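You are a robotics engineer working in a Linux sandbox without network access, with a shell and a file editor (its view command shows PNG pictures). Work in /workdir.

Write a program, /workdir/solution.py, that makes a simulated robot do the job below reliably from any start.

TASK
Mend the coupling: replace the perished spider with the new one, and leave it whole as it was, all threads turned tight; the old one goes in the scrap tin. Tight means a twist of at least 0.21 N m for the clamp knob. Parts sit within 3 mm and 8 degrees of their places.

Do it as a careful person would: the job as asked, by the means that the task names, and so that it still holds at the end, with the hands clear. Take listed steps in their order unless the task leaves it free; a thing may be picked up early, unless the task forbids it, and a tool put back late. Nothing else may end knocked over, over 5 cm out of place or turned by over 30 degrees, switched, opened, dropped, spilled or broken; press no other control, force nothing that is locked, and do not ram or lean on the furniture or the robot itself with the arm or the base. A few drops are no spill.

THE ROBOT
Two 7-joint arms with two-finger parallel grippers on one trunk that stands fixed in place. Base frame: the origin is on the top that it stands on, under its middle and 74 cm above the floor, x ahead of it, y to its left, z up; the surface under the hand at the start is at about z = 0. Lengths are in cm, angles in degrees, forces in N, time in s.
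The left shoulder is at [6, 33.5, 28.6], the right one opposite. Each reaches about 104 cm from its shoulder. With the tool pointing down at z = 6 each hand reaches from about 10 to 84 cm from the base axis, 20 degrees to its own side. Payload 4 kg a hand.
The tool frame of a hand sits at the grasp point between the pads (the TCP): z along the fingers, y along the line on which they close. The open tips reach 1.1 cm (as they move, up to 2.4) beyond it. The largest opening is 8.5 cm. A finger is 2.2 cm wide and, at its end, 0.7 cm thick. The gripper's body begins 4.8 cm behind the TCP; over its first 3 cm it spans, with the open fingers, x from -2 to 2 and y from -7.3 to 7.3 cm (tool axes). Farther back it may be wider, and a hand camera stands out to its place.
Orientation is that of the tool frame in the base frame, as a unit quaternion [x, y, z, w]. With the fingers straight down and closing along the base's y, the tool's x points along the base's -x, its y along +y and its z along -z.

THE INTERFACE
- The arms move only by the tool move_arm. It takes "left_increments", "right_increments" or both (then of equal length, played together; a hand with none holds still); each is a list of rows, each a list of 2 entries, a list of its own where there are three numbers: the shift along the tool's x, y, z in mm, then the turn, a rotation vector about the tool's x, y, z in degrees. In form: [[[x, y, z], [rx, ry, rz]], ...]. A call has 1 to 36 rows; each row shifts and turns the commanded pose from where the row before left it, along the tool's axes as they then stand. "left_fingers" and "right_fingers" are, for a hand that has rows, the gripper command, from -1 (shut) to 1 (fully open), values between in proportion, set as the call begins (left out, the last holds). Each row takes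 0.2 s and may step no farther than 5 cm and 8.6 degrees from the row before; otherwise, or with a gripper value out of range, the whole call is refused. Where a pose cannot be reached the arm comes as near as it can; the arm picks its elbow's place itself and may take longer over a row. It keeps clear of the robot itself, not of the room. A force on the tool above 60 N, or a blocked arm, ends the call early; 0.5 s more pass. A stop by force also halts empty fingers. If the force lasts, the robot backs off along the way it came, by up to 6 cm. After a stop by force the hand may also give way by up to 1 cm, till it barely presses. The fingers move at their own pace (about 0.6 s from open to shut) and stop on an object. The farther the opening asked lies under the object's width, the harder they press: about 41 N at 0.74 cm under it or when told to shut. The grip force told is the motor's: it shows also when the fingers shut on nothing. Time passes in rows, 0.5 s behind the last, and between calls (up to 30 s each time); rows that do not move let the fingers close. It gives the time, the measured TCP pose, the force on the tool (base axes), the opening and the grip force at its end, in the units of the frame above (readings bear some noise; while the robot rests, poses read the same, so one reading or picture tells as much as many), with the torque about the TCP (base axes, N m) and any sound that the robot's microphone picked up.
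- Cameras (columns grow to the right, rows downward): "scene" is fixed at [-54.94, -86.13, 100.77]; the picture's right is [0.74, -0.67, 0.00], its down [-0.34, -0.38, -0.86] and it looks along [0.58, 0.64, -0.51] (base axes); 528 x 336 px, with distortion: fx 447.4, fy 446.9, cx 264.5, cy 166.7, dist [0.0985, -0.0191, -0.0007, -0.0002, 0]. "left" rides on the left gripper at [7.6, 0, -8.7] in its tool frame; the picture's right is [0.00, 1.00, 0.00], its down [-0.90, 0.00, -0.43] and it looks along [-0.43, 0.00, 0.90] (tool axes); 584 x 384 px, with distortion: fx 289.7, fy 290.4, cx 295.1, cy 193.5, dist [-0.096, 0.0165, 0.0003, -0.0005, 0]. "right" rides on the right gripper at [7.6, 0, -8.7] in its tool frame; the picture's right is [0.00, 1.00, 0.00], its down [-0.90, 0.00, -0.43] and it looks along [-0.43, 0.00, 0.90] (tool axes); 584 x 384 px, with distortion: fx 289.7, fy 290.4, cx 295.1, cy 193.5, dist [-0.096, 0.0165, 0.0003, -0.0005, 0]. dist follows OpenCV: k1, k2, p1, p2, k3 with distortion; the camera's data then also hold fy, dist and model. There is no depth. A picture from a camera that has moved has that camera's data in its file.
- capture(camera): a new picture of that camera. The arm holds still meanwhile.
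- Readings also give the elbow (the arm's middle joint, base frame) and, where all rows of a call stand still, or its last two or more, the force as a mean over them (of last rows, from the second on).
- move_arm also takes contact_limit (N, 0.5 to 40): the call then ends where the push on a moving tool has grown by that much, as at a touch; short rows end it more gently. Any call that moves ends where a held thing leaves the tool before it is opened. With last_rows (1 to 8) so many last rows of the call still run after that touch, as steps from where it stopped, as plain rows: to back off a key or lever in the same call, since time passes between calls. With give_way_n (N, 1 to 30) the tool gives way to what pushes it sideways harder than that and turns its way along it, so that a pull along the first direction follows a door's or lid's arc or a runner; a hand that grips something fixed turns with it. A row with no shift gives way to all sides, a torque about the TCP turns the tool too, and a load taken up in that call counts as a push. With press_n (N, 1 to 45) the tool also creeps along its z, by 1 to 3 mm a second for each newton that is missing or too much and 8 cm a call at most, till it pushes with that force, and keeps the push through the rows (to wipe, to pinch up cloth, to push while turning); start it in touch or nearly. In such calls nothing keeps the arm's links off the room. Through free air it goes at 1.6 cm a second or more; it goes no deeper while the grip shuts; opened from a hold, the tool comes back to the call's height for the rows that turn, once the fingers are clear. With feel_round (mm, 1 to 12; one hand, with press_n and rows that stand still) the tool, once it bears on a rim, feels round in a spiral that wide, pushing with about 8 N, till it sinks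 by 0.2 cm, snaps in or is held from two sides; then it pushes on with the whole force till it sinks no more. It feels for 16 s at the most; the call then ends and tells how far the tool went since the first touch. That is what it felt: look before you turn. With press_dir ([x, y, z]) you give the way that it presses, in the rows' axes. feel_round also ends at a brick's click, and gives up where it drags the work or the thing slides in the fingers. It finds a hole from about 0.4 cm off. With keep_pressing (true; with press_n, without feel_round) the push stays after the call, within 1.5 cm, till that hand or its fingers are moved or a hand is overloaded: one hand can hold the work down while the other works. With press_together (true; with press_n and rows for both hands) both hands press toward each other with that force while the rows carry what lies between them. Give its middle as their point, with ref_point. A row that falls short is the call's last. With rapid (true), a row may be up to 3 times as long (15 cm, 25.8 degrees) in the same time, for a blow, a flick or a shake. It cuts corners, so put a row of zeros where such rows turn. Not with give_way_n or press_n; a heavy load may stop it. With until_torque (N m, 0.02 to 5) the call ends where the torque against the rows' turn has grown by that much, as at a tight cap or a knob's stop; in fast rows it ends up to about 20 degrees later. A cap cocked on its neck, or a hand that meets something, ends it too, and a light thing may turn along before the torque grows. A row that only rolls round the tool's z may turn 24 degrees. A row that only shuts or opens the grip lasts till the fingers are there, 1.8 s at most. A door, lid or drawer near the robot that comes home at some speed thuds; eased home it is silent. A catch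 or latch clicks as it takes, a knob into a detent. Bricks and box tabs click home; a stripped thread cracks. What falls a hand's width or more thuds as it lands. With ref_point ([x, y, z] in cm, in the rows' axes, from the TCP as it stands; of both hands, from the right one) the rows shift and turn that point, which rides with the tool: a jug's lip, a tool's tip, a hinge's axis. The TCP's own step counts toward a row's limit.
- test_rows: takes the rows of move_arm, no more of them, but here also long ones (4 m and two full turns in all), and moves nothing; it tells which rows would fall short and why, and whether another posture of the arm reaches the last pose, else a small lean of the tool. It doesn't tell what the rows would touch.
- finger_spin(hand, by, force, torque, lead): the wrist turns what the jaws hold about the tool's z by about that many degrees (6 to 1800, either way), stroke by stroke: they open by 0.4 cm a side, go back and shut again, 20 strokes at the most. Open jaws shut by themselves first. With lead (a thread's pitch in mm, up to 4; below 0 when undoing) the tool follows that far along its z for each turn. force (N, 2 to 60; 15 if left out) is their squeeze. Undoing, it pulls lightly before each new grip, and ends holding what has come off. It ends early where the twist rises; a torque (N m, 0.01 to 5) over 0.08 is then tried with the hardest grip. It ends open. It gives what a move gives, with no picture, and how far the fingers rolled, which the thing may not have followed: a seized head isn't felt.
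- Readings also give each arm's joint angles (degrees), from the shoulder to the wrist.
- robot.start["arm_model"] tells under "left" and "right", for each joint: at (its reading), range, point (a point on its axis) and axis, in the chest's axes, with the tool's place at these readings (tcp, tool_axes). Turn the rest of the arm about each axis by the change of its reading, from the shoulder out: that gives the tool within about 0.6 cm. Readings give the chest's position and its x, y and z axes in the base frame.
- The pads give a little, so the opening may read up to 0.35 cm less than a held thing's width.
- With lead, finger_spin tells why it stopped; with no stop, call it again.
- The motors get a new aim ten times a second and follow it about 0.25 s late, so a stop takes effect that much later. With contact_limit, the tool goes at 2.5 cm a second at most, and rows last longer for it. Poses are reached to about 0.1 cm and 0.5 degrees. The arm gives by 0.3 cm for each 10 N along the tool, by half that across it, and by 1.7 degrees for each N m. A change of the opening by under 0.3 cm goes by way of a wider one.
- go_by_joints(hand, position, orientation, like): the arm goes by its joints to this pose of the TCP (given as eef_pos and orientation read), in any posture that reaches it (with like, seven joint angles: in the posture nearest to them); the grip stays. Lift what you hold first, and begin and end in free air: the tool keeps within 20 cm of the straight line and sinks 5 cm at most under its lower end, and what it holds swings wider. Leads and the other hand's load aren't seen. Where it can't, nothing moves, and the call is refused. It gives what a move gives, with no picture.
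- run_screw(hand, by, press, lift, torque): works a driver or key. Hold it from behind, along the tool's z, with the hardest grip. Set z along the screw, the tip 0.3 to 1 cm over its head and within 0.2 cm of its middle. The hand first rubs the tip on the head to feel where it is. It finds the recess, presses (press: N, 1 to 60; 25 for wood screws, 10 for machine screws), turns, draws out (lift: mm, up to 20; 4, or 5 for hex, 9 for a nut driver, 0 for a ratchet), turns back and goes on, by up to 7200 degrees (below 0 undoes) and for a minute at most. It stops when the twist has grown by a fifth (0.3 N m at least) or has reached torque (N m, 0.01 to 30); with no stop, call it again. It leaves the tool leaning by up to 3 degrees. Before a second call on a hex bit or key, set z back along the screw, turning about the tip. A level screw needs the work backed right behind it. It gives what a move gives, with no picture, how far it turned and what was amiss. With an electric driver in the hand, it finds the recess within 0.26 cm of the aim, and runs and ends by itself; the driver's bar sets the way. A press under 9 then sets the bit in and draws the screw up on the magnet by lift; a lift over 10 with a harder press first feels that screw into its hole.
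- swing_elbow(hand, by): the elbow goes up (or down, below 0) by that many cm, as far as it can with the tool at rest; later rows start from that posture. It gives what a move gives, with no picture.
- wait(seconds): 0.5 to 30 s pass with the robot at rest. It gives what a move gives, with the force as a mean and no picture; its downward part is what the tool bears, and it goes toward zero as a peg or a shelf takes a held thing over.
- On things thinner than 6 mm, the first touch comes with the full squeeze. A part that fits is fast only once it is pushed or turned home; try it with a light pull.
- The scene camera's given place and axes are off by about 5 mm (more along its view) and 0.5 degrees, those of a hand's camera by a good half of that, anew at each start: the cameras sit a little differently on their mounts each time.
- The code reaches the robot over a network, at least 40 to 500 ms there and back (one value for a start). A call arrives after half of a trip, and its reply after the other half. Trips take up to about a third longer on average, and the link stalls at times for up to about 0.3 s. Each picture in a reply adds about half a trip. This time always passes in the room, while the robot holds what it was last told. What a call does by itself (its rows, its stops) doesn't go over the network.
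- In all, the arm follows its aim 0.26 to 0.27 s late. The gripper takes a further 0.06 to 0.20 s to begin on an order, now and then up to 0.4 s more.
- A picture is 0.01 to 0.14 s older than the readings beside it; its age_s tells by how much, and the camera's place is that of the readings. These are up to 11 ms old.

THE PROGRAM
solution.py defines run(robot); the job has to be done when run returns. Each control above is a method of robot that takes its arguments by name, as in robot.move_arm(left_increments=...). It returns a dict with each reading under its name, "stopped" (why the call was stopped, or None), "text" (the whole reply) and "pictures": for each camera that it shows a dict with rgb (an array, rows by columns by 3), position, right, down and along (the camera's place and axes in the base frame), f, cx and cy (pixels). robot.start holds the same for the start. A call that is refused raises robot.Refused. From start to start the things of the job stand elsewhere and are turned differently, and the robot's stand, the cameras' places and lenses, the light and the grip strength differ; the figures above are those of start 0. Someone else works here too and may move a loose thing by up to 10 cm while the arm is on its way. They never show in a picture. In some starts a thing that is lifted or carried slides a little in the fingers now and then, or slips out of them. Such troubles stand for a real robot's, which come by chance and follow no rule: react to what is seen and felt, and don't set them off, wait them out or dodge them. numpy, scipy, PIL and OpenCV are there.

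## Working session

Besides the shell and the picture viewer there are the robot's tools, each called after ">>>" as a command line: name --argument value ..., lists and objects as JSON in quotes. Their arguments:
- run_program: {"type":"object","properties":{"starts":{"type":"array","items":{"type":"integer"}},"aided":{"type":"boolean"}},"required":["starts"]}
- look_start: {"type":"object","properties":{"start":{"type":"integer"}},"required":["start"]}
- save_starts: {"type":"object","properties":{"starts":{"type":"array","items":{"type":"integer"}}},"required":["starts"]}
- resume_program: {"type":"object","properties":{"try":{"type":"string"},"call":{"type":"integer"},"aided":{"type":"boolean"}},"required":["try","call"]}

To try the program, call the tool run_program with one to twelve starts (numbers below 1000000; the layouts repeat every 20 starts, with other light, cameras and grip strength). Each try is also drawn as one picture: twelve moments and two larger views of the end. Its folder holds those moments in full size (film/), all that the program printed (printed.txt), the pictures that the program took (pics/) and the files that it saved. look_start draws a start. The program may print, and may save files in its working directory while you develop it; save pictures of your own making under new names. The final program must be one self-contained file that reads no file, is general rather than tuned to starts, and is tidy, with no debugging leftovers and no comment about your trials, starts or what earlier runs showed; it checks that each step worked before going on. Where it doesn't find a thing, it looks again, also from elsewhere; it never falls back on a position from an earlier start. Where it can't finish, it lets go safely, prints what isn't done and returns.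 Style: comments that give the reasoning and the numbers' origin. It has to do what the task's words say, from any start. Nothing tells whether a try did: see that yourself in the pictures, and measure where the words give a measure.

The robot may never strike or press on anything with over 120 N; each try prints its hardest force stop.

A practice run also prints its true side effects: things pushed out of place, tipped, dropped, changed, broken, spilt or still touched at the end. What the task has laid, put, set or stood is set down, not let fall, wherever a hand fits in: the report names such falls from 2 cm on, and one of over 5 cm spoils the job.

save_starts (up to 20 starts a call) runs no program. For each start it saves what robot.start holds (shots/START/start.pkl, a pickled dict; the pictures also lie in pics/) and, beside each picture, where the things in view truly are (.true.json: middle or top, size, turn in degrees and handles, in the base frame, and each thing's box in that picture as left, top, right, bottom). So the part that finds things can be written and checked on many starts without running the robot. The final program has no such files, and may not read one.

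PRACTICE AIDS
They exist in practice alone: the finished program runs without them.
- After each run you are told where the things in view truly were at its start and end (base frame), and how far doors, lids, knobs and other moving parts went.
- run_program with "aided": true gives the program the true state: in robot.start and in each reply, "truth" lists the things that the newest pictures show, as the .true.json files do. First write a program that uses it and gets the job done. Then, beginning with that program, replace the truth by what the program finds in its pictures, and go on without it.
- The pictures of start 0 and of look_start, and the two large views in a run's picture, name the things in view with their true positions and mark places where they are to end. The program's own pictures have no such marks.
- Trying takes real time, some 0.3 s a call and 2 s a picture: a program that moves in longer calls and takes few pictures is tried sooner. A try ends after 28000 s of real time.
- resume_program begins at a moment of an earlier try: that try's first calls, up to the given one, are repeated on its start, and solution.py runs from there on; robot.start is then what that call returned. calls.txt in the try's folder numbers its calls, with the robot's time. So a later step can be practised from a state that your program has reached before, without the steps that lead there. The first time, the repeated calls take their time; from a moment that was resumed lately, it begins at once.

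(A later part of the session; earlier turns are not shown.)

```bash
cd /workdir; ls; ls src dev runs; wc -l src/* dev/*.py; cat src/a_base.py src/b_view.py
```

```text
dev
pics
runs
shots
solution.py
src
start0
tmp
dev:
ba0.py
ba1.py
chk.py
crop.py
e1.py
e2.py
e3.py
e4.py
e5.py
e6.py
e7.py
h.py
lib0.py
lib1.py
lib2.py
mont.py
short.py
t1.py
t2.py
t3.py
vis.py

runs:
002_start0
003_start0
004_start0
005_start13
005_start19
005_start6
005_start8
006_start10
006_start13
006_start14
006_start19
006_start4
006_start5
006_start6
006_start8
007_start0
007_start8
008_start0
008_start10
008_start11
008_start12
008_start16
008_start19
008_start2
008_start3
008_start4
008_start5
008_start6
008_start9
009_start21
009_start22
009_start24
009_start26
009_start27
009_start28
009_start32
009_start33
009_start34
009_start35
009_start38
009_start39
010_start21
010_start22
010_start24
010_start26
010_start27
010_start28
010_start32
010_start33
010_start34
010_start35
010_start38
010_start39

src:
a_base.py
b_view.py
c_pump.py
d_shape.py
e_parts.py
   79 src/a_base.py
   73 src/b_view.py
   73 src/c_pump.py
  183 src/d_shape.py
   49 src/e_parts.py
   58 dev/ba0.py
   64 dev/ba1.py
   14 dev/chk.py
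   13 dev/crop.py
   23 dev/e1.py
   13 dev/e2.py
   34 dev/e3.py
   20 dev/e4.py
   35 dev/e5.py
  106 dev/e6.py
   80 dev/e7.py
   34 dev/h.py
   70 dev/lib0.py
   88 dev/lib1.py
   12 dev/lib2.py
   14 dev/mont.py
   17 dev/short.py
   11 dev/t1.py
   11 dev/t2.py
   15 dev/t3.py
   26 dev/vis.py
 1215 total
import itertools
import math
from functools import cached_property

import cv2
import numpy as np
from scipy.optimize import least_squares
from scipy.spatial.transform import Rotation

# ---------------------------------------------------------------- geometry
# Lengths are in cm and angles in degrees. A pose is a 4 x 4 matrix in the base frame.

UP = np.array([0.0, 0.0, 1.0])


def frame(place=(0, 0, 0), axes=np.eye(3)):
    pose = np.eye(4)
    pose[:3, :3], pose[:3, 3] = axes, place
    return pose


def turn(order, *angles):
    """Turns about the moving axes named in order ('Z', 'ZYX', ...), as a matrix."""
    return Rotation.from_euler(order, angles if len(angles) > 1 else angles[0], degrees=True).as_matrix()


def apply(pose, points):
    return np.asarray(points, float) @ pose[:3, :3].T + pose[:3, 3]


def inverse(pose):
    return frame(-pose[:3, :3].T @ pose[:3, 3], pose[:3, :3].T)


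def at(xy, z):
    return np.array([xy[0], xy[1], z], float)


def shifted(pose, by):
    return frame(pose[:3, 3] + by, pose[:3, :3])


def nudged(pose, step):
    """The pose shifted by step[:3] and turned about its own origin by the rotation vector step[3:]."""
    return frame(pose[:3, 3] + step[:3], Rotation.from_rotvec(np.radians(step[3:6])).as_matrix() @ pose[:3, :3])


def unit(v):
    return v / (np.linalg.norm(v, axis=-1, keepdims=True) + 1e-12)


def wrap(angle, period=360.0):
    return (angle + period / 2) % period - period / 2


def bearing(v):
    return math.degrees(math.atan2(v[1], v[0]))


def heading(angle):
    return np.array([math.cos(math.radians(angle)), math.sin(math.radians(angle)), 0.0])


def apart(a, b):
    """Distance on the table's plane."""
    return math.hypot(a[0] - b[0], a[1] - b[1])


def angle_between(a, b):
    return math.degrees(math.acos(np.clip(unit(a) @ unit(b), -1, 1)))


def tilt(pose):
    return angle_between(pose[:3, 2], UP)


def ramp(x, low, high):
    return np.clip((x - low) / (high - low), 0, 1)


# ---------------------------------------------------------------- pictures

class View:
    """A picture of a hand camera, with the pose of the tool that carried it."""

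    def __init__(self, picture, tool, mount, opening):
        self.rgb = picture["rgb"].astype(np.float32)
        self.focal = np.array([picture["f"], picture.get("fy", picture["f"])])
        self.centre = np.array([picture["cx"], picture["cy"]])
        self.dist = np.array(picture.get("dist", np.zeros(5)), float)
        self.tool, self.camera, self.opening = tool, tool @ mount, opening
        self.tensors = {}

    def project(self, points, camera=None):
        camera = self.camera if camera is None else camera
        q = (points - camera[:3, 3]) @ camera[:3, :3]
        depth = np.maximum(q[..., 2], 0.5)
        x, y = q[..., 0] / depth, q[..., 1] / depth
        k1, k2, p1, p2, k3 = self.dist
        r2 = np.minimum(x * x + y * y, 3.0)  # past the picture's corners the lens model would fold back
        g = 1 + r2 * (k1 + r2 * (k2 + r2 * k3))
        return self.centre + self.focal * np.stack([x * g + 2 * p1 * x * y + p2 * (r2 + 2 * x * x),
                                                    y * g + p1 * (r2 + 2 * y * y) + 2 * p2 * x * y], -1)

    def pixels_per_cm(self, point):
        return self.focal[0] / max((point - self.camera[:3, 3]) @ self.camera[:3, 2], 1.0)

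    @staticmethod
    def sample(image, uv, how=cv2.INTER_LINEAR):
        """The image's values at a 2-D array of pixel places; zero outside."""
        uv = np.clip(uv, -50, 2000).astype(np.float32)
        return cv2.remap(image, uv[..., 0], uv[..., 1], how)

    def plan(self, image, middle, half, step):
        """The image laid out on the level plane through middle; also each cell's place in the base frame."""
        ticks = np.arange(-round(half / step), round(half / step) + 1) * step
        grid = middle + np.stack(np.broadcast_arrays(ticks[None, :], ticks[:, None], 0.0), -1)
        return self.sample(image, self.project(grid)), grid

    @cached_property
    def open_sight(self):
        """1 where the picture shows the room, 0 where the hand's own fingers hide it."""
        mask = np.ones(self.rgb.shape[:2], np.float32)
        inner, tip = self.opening / 2, fingertip(self.opening)
        for side in (-1, 1):
            # The pad (2.2 wide, 3.8 long), then the links that run from its back to the palm.
            for corners in ([(inner, tip), (inner + 0.8, tip), (inner, tip - 3.8), (inner + 1.5, tip - 3.8)],
                            [(inner + 0.2, tip - 3.6), (inner + 2.6, tip - 3.6), (0.9, -5.5), (5.5, -5.5)]):
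                half = 1.15 if corners[0][1] == tip else 1.9
                solid = apply(self.tool, [(x, side * y, z) for x in (-half, half) for y, z in corners])
                cv2.fillConvexPoly(mask, cv2.convexHull(self.project(solid).round().astype(np.int32)), 0)
        mask[:2], mask[-2:], mask[:, :2], mask[:, -2:] = 0, 0, 0, 0
        return mask

    def sees(self, points):
        return self.sample(self.open_sight, self.project(np.atleast_2d(points))[None])[0] > 0.99

    @cached_property
    def smooth(self):
        return cv2.GaussianBlur(self.rgb, (0, 0), 0.7)

    @cached_property
    def green(self):
        """How far the pump's green stands out of the red and blue: about 0.3 on it, 0 on steel and wood."""
        r, g, b = cv2.split(self.smooth)
        return (g - (r + b) / 2) / (g + 15) - np.maximum(r - g, 0) / (g + 15)


def fingertip(opening):
    """How far the tips reach beyond the TCP: 1.1 when open, 2.4 when shut, on links 5.7 long."""
    return 1.1 + 5.715 * (math.sqrt(1 - (min(opening, 8.5) / 11.43 - 0.099) ** 2) - 0.764)
```

```bash
cd /workdir; cat src/c_pump.py src/d_shape.py src/e_parts.py
```

```text
# ---------------------------------------------------------------- the pump, and the camera's place on the hand

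# The pump's frame lies on the board, on the shaft's axis, with x along the short side of its foot.
BOLTS = np.array([[x, y, 1.25] for x in (-3.75, 3.75) for y in (-5.25, 5.25)])
BOARD = 1.4  # the board's thickness


def bolt_map(view, middle, half, step):
    """Per cell of a plan: how much it looks like a steel bolt head, 1 cm across, on the green foot."""
    green, grid = view.plan(ramp(view.green, 0.04, 0.16) * view.open_sight, middle, half, step)
    blue = view.plan(view.smooth[..., 2], middle, half, step)[0]
    radius = np.hypot(*np.mgrid[-1:1.001:step, -1:1.001:step])
    head, around = [(m / m.sum()).astype(np.float32) for m in (radius < 0.4, (radius > 0.7) & (radius < 1.0))]
    brighter = cv2.filter2D(blue, -1, head) / (cv2.filter2D(blue, -1, around) + 5)
    return np.maximum(cv2.filter2D(green, -1, around - head), 0) * ramp(brighter, 1.0, 1.5), blue, grid


def find_pump(view):
    """The pump's rough pose from the rectangle of its bolts with the red knob over it, or None.
    The pumps drawn on the leaflet have another size and no knob standing 13 cm above them."""
    step = 0.2
    heads, _, grid = bolt_map(view, at(view.tool[:3, 3], BOARD + BOLTS[0, 2]), 50, step)
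    heads = cv2.dilate(heads, np.ones((3, 3)))
    knob = view.plan(cv2.dilate(redness(view), np.ones((9, 9))), at(view.tool[:3, 3], BOARD + 14.2), 50, step)[0]
    best = 0.3, None
    for yaw in range(-90, 90, 3):
        four = np.sort([np.roll(heads, (-round(y / step), -round(x / step)), (0, 1))
                        for x, y, _ in BOLTS @ turn("Z", yaw).T], axis=0)
        score = (0.7 * four[1] + 0.3 * four.mean(0)) * knob  # the stack may hide one bolt
        cell = np.unravel_index(score.argmax(), score.shape)
        if score[cell] > best[0]:
            best = score[cell], frame(at(grid[cell], BOARD), turn("Z", yaw))
    return best[1]


def sight_bolts(view, pump, within):
    """(point in the pump's frame, pixel) for each bolt that is wholly seen near its expected place."""
    found, step = [], 0.05
    for bolt, place in zip(BOLTS, apply(pump, BOLTS)):
        heads, blue, grid = bolt_map(view, place, within + 1.1, step)
        heads[np.linalg.norm(grid - place, axis=-1) > within] = 0
        cell = np.unravel_index(heads.argmax(), heads.shape)
        if heads[cell] < 0.4:
            continue
        middle = grid[cell]
        for _ in range(3):  # the middle of what is brighter than the paint around it
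            off = np.linalg.norm(grid - middle, axis=-1)
            paint, steel = np.median(blue[(off > 0.75) & (off < 1.0)]), np.median(blue[off < 0.35])
            weight = ramp(blue, 0.75 * paint + 0.25 * steel, 0.35 * paint + 0.65 * steel + 1) * (off < 0.85)
            middle = np.tensordot(weight, grid, 2) / (weight.sum() + 1e-9)
        if 0.55 < weight.sum() * step ** 2 < 1.35:  # a whole head covers about 0.9 cm^2
            found.append((bolt, view.project(middle)))
    return found


def adjust(sightings, pump, mount, mount_sigma, height_sigma):
    """Bundle adjustment: the pump's pose and the camera's mount that best explain the sightings,
    given as (view, point in the pump's frame, pixel). Also returns the median miss in pixels."""
    sigma = np.r_[3, 3, height_sigma, 5, mount_sigma]

    def poses(x):
        return nudged(pump, np.r_[x[:3], 0, 0, x[3]]), nudged(mount, x[4:])

    def misses(x):
        there, camera = poses(x * sigma)
        return np.concatenate([view.project(apply(there, point), view.tool @ camera) - pixel
                               for view, point, pixel in sightings])

    noise = 0.3  # pixels
    x = least_squares(lambda x: np.r_[misses(x) / noise, x], np.zeros(10), loss="soft_l1").x
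    return *poses(x * sigma), float(np.median(np.abs(misses(x))))


# ---------------------------------------------------------------- shapes, and fitting them to pictures

def outline(radius, count=48):
    """A closed curve round the axis; radius is a number or a function of the angle in radians."""
    a = np.arange(count) * 2 * math.pi / count
    return (radius(a) if callable(radius) else np.full(count, radius))[:, None] * np.c_[np.cos(a), np.sin(a)]


def rounded_box(half_x, half_y, corner):
    quarter = [corner * heading(a)[:2] for a in range(0, 360, 15)] + [corner * heading(0)[:2]]
    return np.array([np.array(sign) * (half_x - corner, half_y - corner) + q
                     for k, sign in enumerate([(1, 1), (-1, 1), (-1, -1), (1, -1)]) for q in quarter[6 * k:6 * k + 7]])


def turned(points, angle):
    return np.array(points, float) @ turn("Z", angle)[:2, :2].T


class Shape:
    """A solid made of upright prisms, (outline, bottom, top), and the edges by which it is recognised.
    Marks are further lines drawn on it, (outline, height, +1 if on an upper face or -1 if on a lower one)."""
    CELL = 0.05

    def __init__(self, prisms, marks=(), spacing=0.16):
        self.corners = np.array([(*q, z) for line, low, high in prisms for q in line for z in (low, high)])
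        self.radius = np.linalg.norm(self.corners, axis=1).max()
        self.origin = self.corners.min(0) - 3 * self.CELL
        self.solid = np.zeros(((self.corners.max(0) - self.origin) / self.CELL + 4).astype(int), bool)
        heights = self.origin[2] + self.CELL * np.arange(self.solid.shape[2])
        for line, low, high in prisms:
            face = np.zeros(self.solid.shape[:2], np.uint8)
            cv2.fillPoly(face, [((line - self.origin[:2])[:, ::-1] / self.CELL * 16).round().astype(np.int32)], 1, shift=4)
            self.solid |= (cv2.erode(face, np.ones((3, 3))) > 0)[:, :, None] & (heights >= low) & (heights <= high)
        edges = []  # point, direction, the normals of the two faces that meet there, and whether they meet sharply
        for line, low, high in prisms:
            for point, along, normal in self.walk(line, spacing):
                edges += [(at(point, low), along, normal, -UP, 1), (at(point, high), along, normal, UP, 1)]
            normals = np.cross(unit(np.c_[np.roll(line, -1, 0) - line, np.zeros(len(line))]), UP)
            for point, before, after in zip(line, np.roll(normals, 1, 0), normals):
                edges += [(at(point, z), UP, before, after, int(before @ after < 0.8))
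                          for z in np.arange(low + spacing / 2, high, spacing)]
        # Where prisms touch or overlap, their rims are no edges of the whole.
        edges = [e for e in edges if not self.contains(e[0] + 0.12 * np.array([e[2] - e[3], e[3] - e[2], e[2] + e[3]])).any()
                 or not e[4] and not self.contains(e[0] + 0.12 * e[2])]
        for line, z, side in marks:
            edges += [(at(point, z), along, side * UP, side * UP, 1) for point, along, _ in self.walk(line, spacing)]
        self.points, self.along, self.normal_a, self.normal_b, self.sharp = map(np.array, zip(*edges))

    @staticmethod
    def walk(line, spacing):
        """Evenly spaced points along a closed line that runs anticlockwise, with direction and outward normal."""
        sides = np.roll(line, -1, 0) - line
        lengths = np.linalg.norm(sides, axis=1)
        ends = np.cumsum(lengths)
        count = round(ends[-1] / spacing)
        for s in (np.arange(count) + 0.5) * ends[-1] / count:
            i = np.searchsorted(ends, s)
            along = at(sides[i] / lengths[i], 0)
            yield line[i] + along[:2] * (s - ends[i] + lengths[i]), along, np.cross(along, UP)

    def contains(self, points):
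        cell = np.clip(((points - self.origin) / self.CELL + 0.5).astype(int), 0, np.array(self.solid.shape) - 1)
        return self.solid[cell[..., 0], cell[..., 1], cell[..., 2]]

    def edges(self, pose, view, every=1):
        """The edge points that the view shows: their places in the shape's frame, their pixels, their
        normals in the picture, and whether they are on the silhouette."""
        to_eye = unit(apply(inverse(pose), view.camera[:3, 3]) - self.points)
        a, b = (self.normal_a * to_eye).sum(1), (self.normal_b * to_eye).sum(1)
        keep = np.flatnonzero(np.where(self.sharp, np.maximum(a, b) > 0.05, a * b < 0))[::every]
        start = self.points[keep] + 0.05 * unit(self.normal_a + self.normal_b)[keep]
        ray = to_eye[keep, None] * np.linspace(0.15, 2 * self.radius, 60)[:, None]
        seen = ~self.contains(start[:, None] + ray).any(1)
        keep, start, ray = keep[seen], start[seen], ray[seen]
        outer = ~self.contains(start[:, None] - ray).any(1) & ((a * b)[keep] < 0)
        points = self.points[keep]
        pixels = view.project(apply(pose, points))
        along = view.project(apply(pose, points + 0.02 * self.along[keep])) - pixels
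        shown = view.sample(view.open_sight, pixels[None])[0] > 0.99 if len(keep) else outer
        return points[shown], pixels[shown], (unit(along)[:, ::-1] * (1, -1))[shown], outer[shown]

    def lowest(self, axes):
        """How far the shape reaches under its origin when turned so."""
        return -(self.corners @ axes[2]).min()


def edge_tensor(view, colour):
    """Per pixel the products of the gradients, (xx, xy, yy), summed over the three colours relative to the
    local brightness and over the likeness to the part's colour, so that the part's outline counts most."""
    if colour not in view.tensors:
        light = cv2.GaussianBlur(view.rgb.mean(2), (0, 0), 4) + 25
        tensor = np.zeros_like(view.rgb)
        for layer, gain in [(c, 1 / light) for c in cv2.split(view.smooth)] + [(colour(view), LIKENESS_GAIN)]:
            gx, gy = (cv2.Scharr(layer, cv2.CV_32F, *order) / 32 * gain for order in ((1, 0), (0, 1)))
            tensor += cv2.merge([gx * gx, gx * gy, gy * gy])
        view.tensors[colour] = tensor
    return view.tensors[colour]


LIKENESS_GAIN = 0.3
FAINT, CLEAR = 0.012, 0.045  # edge strengths: the wood's grain stays about the first, true edges pass the second


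def strength_across(tensor, nx, ny):
    """An edge's strength across the direction (nx, ny); edges that run another way count for little."""
    across = nx * nx * tensor[..., 0] + 2 * nx * ny * tensor[..., 1] + ny * ny * tensor[..., 2]
    return np.sqrt(np.maximum(across - 2 * (tensor[..., 0] + tensor[..., 2] - across), 0))


def nearest_edges(view, part, pose, reach):
    """For each edge point of the part, the best edge in the picture along its normal, within about reach pixels."""
    points, pixels, normals, outer = part.shape.edges(pose, view)
    if len(points) < 10:
        return None
    steps = np.arange(-2 * reach - 0.5, 2 * reach + 0.51, 0.25)
    tensor = view.sample(edge_tensor(view, part.colour), pixels[:, None] + steps[:, None] * normals[:, None], cv2.INTER_CUBIC)
    strength = cv2.GaussianBlur(strength_across(tensor, normals[:, :1], normals[:, 1:]), (9, 1), 1.5)
    before, middle, after = strength[:, :-2], strength[:, 1:-1], strength[:, 2:]
    merit = np.sqrt(middle) * np.exp(-0.5 * (steps[1:-1] / reach) ** 2) * (middle >= before) * (middle > after)
    best = np.arange(len(points)), merit.argmax(1)
    bend = np.maximum(2 * middle[best] - before[best] - after[best], 1e-9)
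    offset = steps[1:-1][best[1]] + 0.125 * np.clip((after[best] - before[best]) / bend, -1, 1)
    weight = ramp(middle[best], FAINT, CLEAR) * (merit[best] > 0)
    return points, normals, (pixels * normals).sum(1) + offset, weight, offset, outer


def fit(part, pose, views, sigma, reaches=(3, 2, 1.5, 1.2)):
    """Moves the pose till the part's edges lie on those of the pictures; sigma says how far it may go in each
    of its six freedoms. Returns the pose and the share of the edges that the pictures bear out, 0 to 1."""
    step, sigma = np.zeros(6), np.array(sigma, float)
    for reach in reaches:
        matches = [(view, m) for view in views if (m := nearest_edges(view, part, nudged(pose, step), reach))]
        if not matches:
            return pose, 0.0
        weight = np.concatenate([m[3] for _, m in matches])

        def misses(x):
            there = nudged(pose, x)
            return np.concatenate([(view.project(apply(there, m[0])) * m[1]).sum(1) - m[2] for view, m in matches])

        miss = misses(step)
        slope = np.stack([misses(step + 0.01 * d) - miss for d in np.diag(sigma)], 1) / 0.01
        change = np.zeros(6)
        for _ in range(6):  # neighbouring points err alike, so each counts as if it were good to only a pixel
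            w = weight / (1 + ((miss + slope @ change) / (0.4 * reach)) ** 2) ** 2
            change = np.linalg.solve(slope.T @ (w[:, None] * slope) + np.eye(6), -slope.T @ (w * miss) - step / sigma)
        step = step + change * sigma
    outer = np.concatenate([m[5] for _, m in matches])
    borne_out = weight * np.exp(-0.5 * (misses(step) / 1.0) ** 2)
    return nudged(pose, step), float(np.average(borne_out, weights=np.where(outer, 1.0, 0.6)))


def slide_to_edges(view, part, poses, within):
    """Slides each pose across the picture, by up to within cm, to where its edges agree best with the
    picture's. Returns (score, pose) for each, best first; the poses keep their heights."""
    middle = poses[0][:3, 3]
    scale = view.pixels_per_cm(middle)
    shrink = max(1, round(scale / 8))  # a step of about 1.3 mm is fine enough to start a fit
    span = math.ceil(within * scale / shrink)
    half = span + math.ceil(1.5 * (part.shape.radius + 1) * scale / shrink)
    corner = view.project(middle).round() - half * shrink
    size = (2 * half + 1) * shrink
    tensor = cv2.warpAffine(edge_tensor(view, part.colour), np.c_[np.eye(2), -corner], (size, size))
    widen = np.ones((shrink + 1 | 1,) * 2)
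    maps = [cv2.GaussianBlur(cv2.dilate(ramp(strength_across(tensor, *heading(a)[:2]), FAINT, 2 * CLEAR).astype(np.float32),
                                        widen)[::shrink, ::shrink], (3, 3), 0.8) for a in range(0, 180, 15)]
    results = []
    for pose in poses:
        _, pixels, normals, outer = part.shape.edges(pose, view, every=3)
        cells = np.clip(((pixels - corner) / shrink).round().astype(int) - span, 0, 2 * (half - span))
        ways = (np.degrees(np.arctan2(normals[:, 1], normals[:, 0])) / 15).round().astype(int) % 12
        weights = np.where(outer, 1.0, 0.6)
        total = np.zeros((2 * span + 1,) * 2, np.float32)
        for (u, v), way, weight in zip(cells, ways, weights):
            total += weight * maps[way][v:v + 2 * span + 1, u:u + 2 * span + 1]
        _, score, _, where = cv2.minMaxLoc(total)
        place = pose[:3, 3]
        slope = (view.project(place + np.eye(3)[:2]) - view.project(place - np.eye(3)[:2])).T / 2
        shift = np.linalg.solve(slope, (np.array(where) - span) * shrink)
        results.append((score / (weights.sum() + 3), shifted(pose, at(shift, 0))))
    return sorted(results, key=lambda r: -r[0])


def redness(view):
    r, g, b = cv2.split(view.smooth)
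    return ramp((r - 2 * g + b) / (r + 40), 0.1, 0.35)


def yellowness(view):
    r, g, b = cv2.split(view.smooth)
    return ramp((g - b) / (g + 15), 0.35, 0.6)


def greyness(view):
    r, g, b = cv2.split(view.smooth)
    return ramp((r - b) / (r + 15), 0.3, 0.12)


def darkness(view):
    return ramp(view.smooth.mean(2) / cv2.GaussianBlur(view.rgb.mean(2), (0, 0), 30), 0.8, 0.5)


class Part:
    def __init__(self, name, shape, colour):
        self.name, self.shape, self.colour = name, shape, colour


def spider_shape(tip=2.65, half=0.44, core=1.1, hole=0.525, h=0.7):
    root = math.sqrt(core ** 2 - half ** 2)
    leg = [(root, -half), (tip, -half), (tip, half), (root, half)]
    return Shape([(np.concatenate([turned(leg, a) for a in range(0, 360, 60)]), -h, h)],
                 [(outline(hole), h, 1), (outline(hole), -h, -1)])


def knob_shape(r=1.41, lobe=0.16, neck=0.875, under=-0.3, top=1.2, ring=0.5, hole=0.45):
    return Shape([(outline(lambda a: r + lobe * np.cos(6 * a), 72), under, top), (outline(neck), -1.2, under)],
                 [(outline(hole), top, 1), (outline(hole), -1.2, -1)])


def hub_shape(flange=2.85, body=2.5, groove=2.1, t1=1.85, f2=0.95, f3=0.7, under=-0.7, jaw=0.72, apex=1.15, hole=0.45, top=2.05, foot=-2.05):
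    a = math.asin(jaw / body)
    tooth = [(apex, 0)] + [body * np.array([math.cos(t), math.sin(t)]) for t in np.linspace(-a, a, 5)]
    return Shape([(outline(flange), t1, top), (outline(groove), f2, t1), (outline(flange), f3, f2), (outline(body), under, f3)]
                 + [(turned(tooth, a), foot, under) for a in (0, 120, 240)],
                 [(outline(hole), top, 1), (outline(hole), under, -1)])


KNOB = Part("clamp knob", knob_shape(), redness)
HUB = Part("pulley hub", hub_shape(), greyness)
NEW = Part("new spider", spider_shape(), yellowness)
OLD = Part("perished spider", NEW.shape, darkness)
```

```bash
cd /workdir; cat dev/h.py dev/t2.py dev/lib1.py dev/lib2.py
```

```text
import sys,os,pickle,glob,time
os.chdir('/workdir')
for f in sorted(glob.glob('src/[a-e]_*.py')): exec(compile(open(f).read(),f,'exec'))
np.set_printoptions(precision=3,suppress=True,linewidth=200)
def nominal(d):
    p=d['pic']; cam=frame(p['position'],np.stack([p['right'],p['down'],p['along']],1))
    U,_,V=np.linalg.svd(cam[:3,:3]); cam[:3,:3]=U@V
    return inverse(frame(d['p'],d['R']))@cam
def loadv(f,mount=None):
    d=pickle.load(open(f,'rb'))
    v=View(d['pic'],frame(d['p'],d['R']),nominal(d) if mount is None else mount,d['w']); v.truth={t['name']:t for t in d['truth'] or []}; v.name=f[5:-4]; v.mount=nominal(d) if mount is None else mount
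    return v
def tile(ims,cols,out):
    ims=list(ims)
    while len(ims)%cols: ims.append(np.zeros_like(ims[0]))
    cv2.imwrite(out,np.vstack([np.hstack(ims[i:i+cols]) for i in range(0,len(ims),cols)]))
def draw(v,part,pose,half=None,text='',n=300):
    half=(half or part.shape.radius*1.3)*v.pixels_per_cm(pose[:3,3]); c=v.project(pose[:3,3]); k=n/2/half
    M=np.array([[k,0,n/2-k*c[0]],[0,k,n/2-k*c[1]]]); im=cv2.warpAffine(v.rgb[:,:,::-1].copy(),M,(n,n),flags=cv2.INTER_CUBIC); im=np.clip(im,0,255).astype(np.uint8)
    _,px,_,outer=part.shape.edges(pose,v)
    for q,o in zip(px@M[:,:2].T+M[:,2],outer): cv2.circle(im,tuple((q*16).round().astype(int)),16,(255,255,0) if o else (255,0,255),-1,cv2.LINE_AA,4)
    cv2.putText(im,v.name[4:].replace('start','')+' '+text,(3,12),0,0.42,(0,255,255),1); return im
def sight_knob(view,pump):
    pose=shifted(pump,UP*13.2)
    pose=slide_to_edges(view,KNOB,[pose@frame(axes=turn('Z',a)) for a in range(0,60,10)],1.5)[0][1]
    pose,q=fit(KNOB,pose,[view],[1,1,0.3,1,1,10])
    return [(np.array([0,0,14.4]),view.project(apply(pose,[0,0,1.2])))] if q>0.5 else []
def calib(files,knobs):
    vs=[loadv(f) for f in files]; mount=vs[0].mount; pump=find_pump(vs[0]); m0=mount; p0=pump
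    for within in (1.6,0.6):
        for v in vs: v.camera=v.tool@mount; v.__dict__.pop('open_sight',None)
        obs=[(v,*s) for v,k in zip(vs,knobs) for s in sight_bolts(v,pump,within)+(sight_knob(v,pump) if k else [])]
        pump,mount,miss=adjust(obs,p0,m0,[.4,.4,.4,.4,.4,.4],0.1)
    return pump,mount,miss,obs,m0
exec(open('/workdir/dev/h.py').read())
M={}
for d in sorted(glob.glob('runs/010*'))+sorted(glob.glob('runs/008*')):
    if '010' in d:
        s='sr' if d[-2:] in('28','34') else 'sl'; tags=[s]+['c%d'%i for i in range(7)]; kn=[1]*8
    else:
        tags='s0 k0 k1 h0 h1 o0 b0 j1 g3'.split(); kn=[1,1]+[0]*7
    t=time.time(); pump,mount,miss,obs,m0=calib([d+'/'+t+'.pkl' for t in tags],kn); M[d]=mount
    tr=loadv(d+'/'+tags[0]+'.pkl').truth['oil pump']['centre']
    print(d[5:],len(obs),sum(o[1][2]>5 for o in obs),'pump',(pump[:3,3]-at(tr,1.4)).round(3),round(bearing(pump[:3,0]),2),'mount',(mount[:3,3]-m0[:3,3]).round(2),np.degrees(Rotation.from_matrix(mount[:3,:3]@m0[:3,:3].T).as_rotvec()).round(2),'miss %.2f'%miss,'%.1fs'%(time.time()-t))
pickle.dump(M,open('tmp/mounts.pkl','wb'))
import math, time, pickle
import numpy as np, cv2
from scipy.spatial.transform import Rotation as Rot
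np.set_printoptions(precision=3, suppress=True, linewidth=200)
def down(yaw=0.0, pitch=0.0):
    R = np.diag([-1.0, 1.0, -1.0])
    return Rot.from_euler('z', yaw, degrees=True).as_matrix() @ Rot.from_euler('y', -pitch, degrees=True).as_matrix() @ R
import builtins
_LOG = open('log.txt', 'w')
def print(*a): builtins.print(*a, file=_LOG, flush=True)
STILL = [[0, 0, 0], [0, 0, 0]]
class Arm:
    def __init__(s, robot, name):
        s.robot, s.name = robot, name
        s.take(robot.start); s.sync()
    def sync(s): s.cp, s.cR = s.p.copy(), s.R.copy()
    def take(s, r):
        s.r = r
        n = s.name
        s.p = np.array(r[n + '_eef_pos'], float)
        s.R = Rot.from_quat(r[n + '_orientation']).as_matrix()
        s.f = np.array(r[n + '_contact_force']); s.t = np.array(r[n + '_ft_torque'])
        s.w = r[n + '_gripper_width']; s.q = r[n + '_joint angles']; s.gf = r[n + '_grip_force']
        return r
    def rows(s, p, R, step=4.0, turn=8.0, nmin=1, ease=True):
        d = np.asarray(p, float) - s.cp
        rv = Rot.from_matrix(s.cR.T @ R).as_rotvec()
        n = max(nmin, int(math.ceil(np.linalg.norm(d) / step)), int(math.ceil(np.degrees(np.linalg.norm(rv)) / turn)))
        w = np.r_[0.5, np.ones(n - 1), 0.5, 0.2] if ease and n > 1 else np.ones(n)
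        w = w / w.sum()
        out = []; Ri = s.cR
        for k in w:
            out.append([(Ri.T @ d * k * 10).tolist(), np.degrees(rv * k).tolist()])
            Ri = Ri @ Rot.from_rotvec(rv * k).as_matrix()
        return out
    def go(s, p, R=None, fingers=None, step=4.0, turn=8.0, nmin=1, ease=True, rest=0, **kw):
        R = s.cR if R is None else R
        rows = s.rows(p, R, step, turn, nmin, ease) + [STILL] * rest
        for i in range(0, len(rows), 36):
            s.move(rows[i:i + 36], fingers, **kw)
            if s.r['stopped']: break
        s.log('go')
        return s.r
    def move(s, rows, fingers=None, **kw):
        a = {s.name + '_increments': rows}
        if fingers is not None: a[s.name + '_fingers'] = fingers
        s.take(s.robot.move_arm(**a, **kw))
        p0 = s.cp.copy()
        for t, rv in rows:
            s.cp = s.cp + s.cR @ np.array(t) / 10
            s.cR = s.cR @ Rot.from_rotvec(np.radians(rv)).as_matrix()
        if s.r['stopped']:
            d = s.cp - p0
            if np.linalg.norm(d) > 1e-6 and all(np.allclose(rv, 0, atol=1e-6) for t, rv in rows):
                d /= np.linalg.norm(d); s.cp = p0 + d * ((s.p - p0) @ d)
            else: s.sync()
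        return s.r
    def grip(s, v, n=1):
        s.move([STILL] * n, v); s.log('grip', v)
    def log(s, *a):
        print('[%.1f]' % s.r['clock'], s.name[0], *a, '| p', s.p, 'e', (s.p - s.cp).round(2), np.degrees(Rot.from_matrix(s.R @ s.cR.T).as_rotvec()).round(2), 'f', s.f, 't', s.t, 'w', s.w, s.gf, 'q', np.round(s.q).astype(int), (s.r['stopped'] or '')[:110])
    def shot(s, tag, cam=None):
        cam = cam or s.name
        r = s.robot.capture(camera=cam)
        pic = r['pictures'][cam]
        pickle.dump(dict(pic=pic, p=s.p, R=s.R, w=s.w, truth=r.get('truth')), open(tag + '.pkl', 'wb'))
        return pic
def truth(r, name):
    for t in r['truth']:
        if t['name'] == name: return t
def extra(r):
    return [l for l in r['text'].split('\n') if not l.startswith(('left_', 'right_', 'chest', 'clock'))]
def tr(r, *names):
    print('   TRUE', '; '.join('%s %s %s %s' % (t['name'], t.get('centre'), t['yaw'], t.get('tilt')) for t in r.get('truth', []) if t['name'] in names))
ALL = ('clamp knob', 'pulley hub', 'perished spider', 'new spider')

def wrap(a, period=360.0): return (a + period / 2) % period - period / 2
def turn_to(A, p, yaw1, pitch=0):
    sh = np.array(A.robot.start['arm_model'][A.name]['point'][1])
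    az = lambda x: math.degrees(math.atan2(x[1] - sh[1], x[0] - sh[0]))
    y = A.cR[:, 1]; yaw0 = math.degrees(math.atan2(y[1], y[0])) - 90
    est = az(A.cp) - 180 + A.q[6] * (-1 if A.name == 'left' else 1)
    yaw0 = est + wrap(yaw0 - est)
    yaw1 = az(p) - 180 + wrap(yaw1 - az(p) + 180)
    n = int(abs(yaw1 - yaw0) // 170) + 1
    p0 = A.cp.copy()
    for i in range(1, n + 1):
        A.go(p0 + (np.array(p) - p0) * i / n, down(yaw0 + (yaw1 - yaw0) * i / n, pitch))
def roll(A, deg, lead=0.0, per=24.0, **kw):
    n = int(math.ceil(abs(deg) / per))
    A.move([[[0, 0, lead * deg / 360 / n], [0, 0, deg / n]]] * n, **kw)
    A.log('roll', deg)
def settle(A, p, R, n=4, tol=0.045):
    p = np.array(p, float)
    A.go(p, R)
    for i in range(n):
        e = A.p - p; e[2] = 0
        if np.linalg.norm(e) < tol: break
        A.go(A.cp - 0.7 * e, R)
def width(w): return min(1, w / 8.52 * 2 - 1)
```

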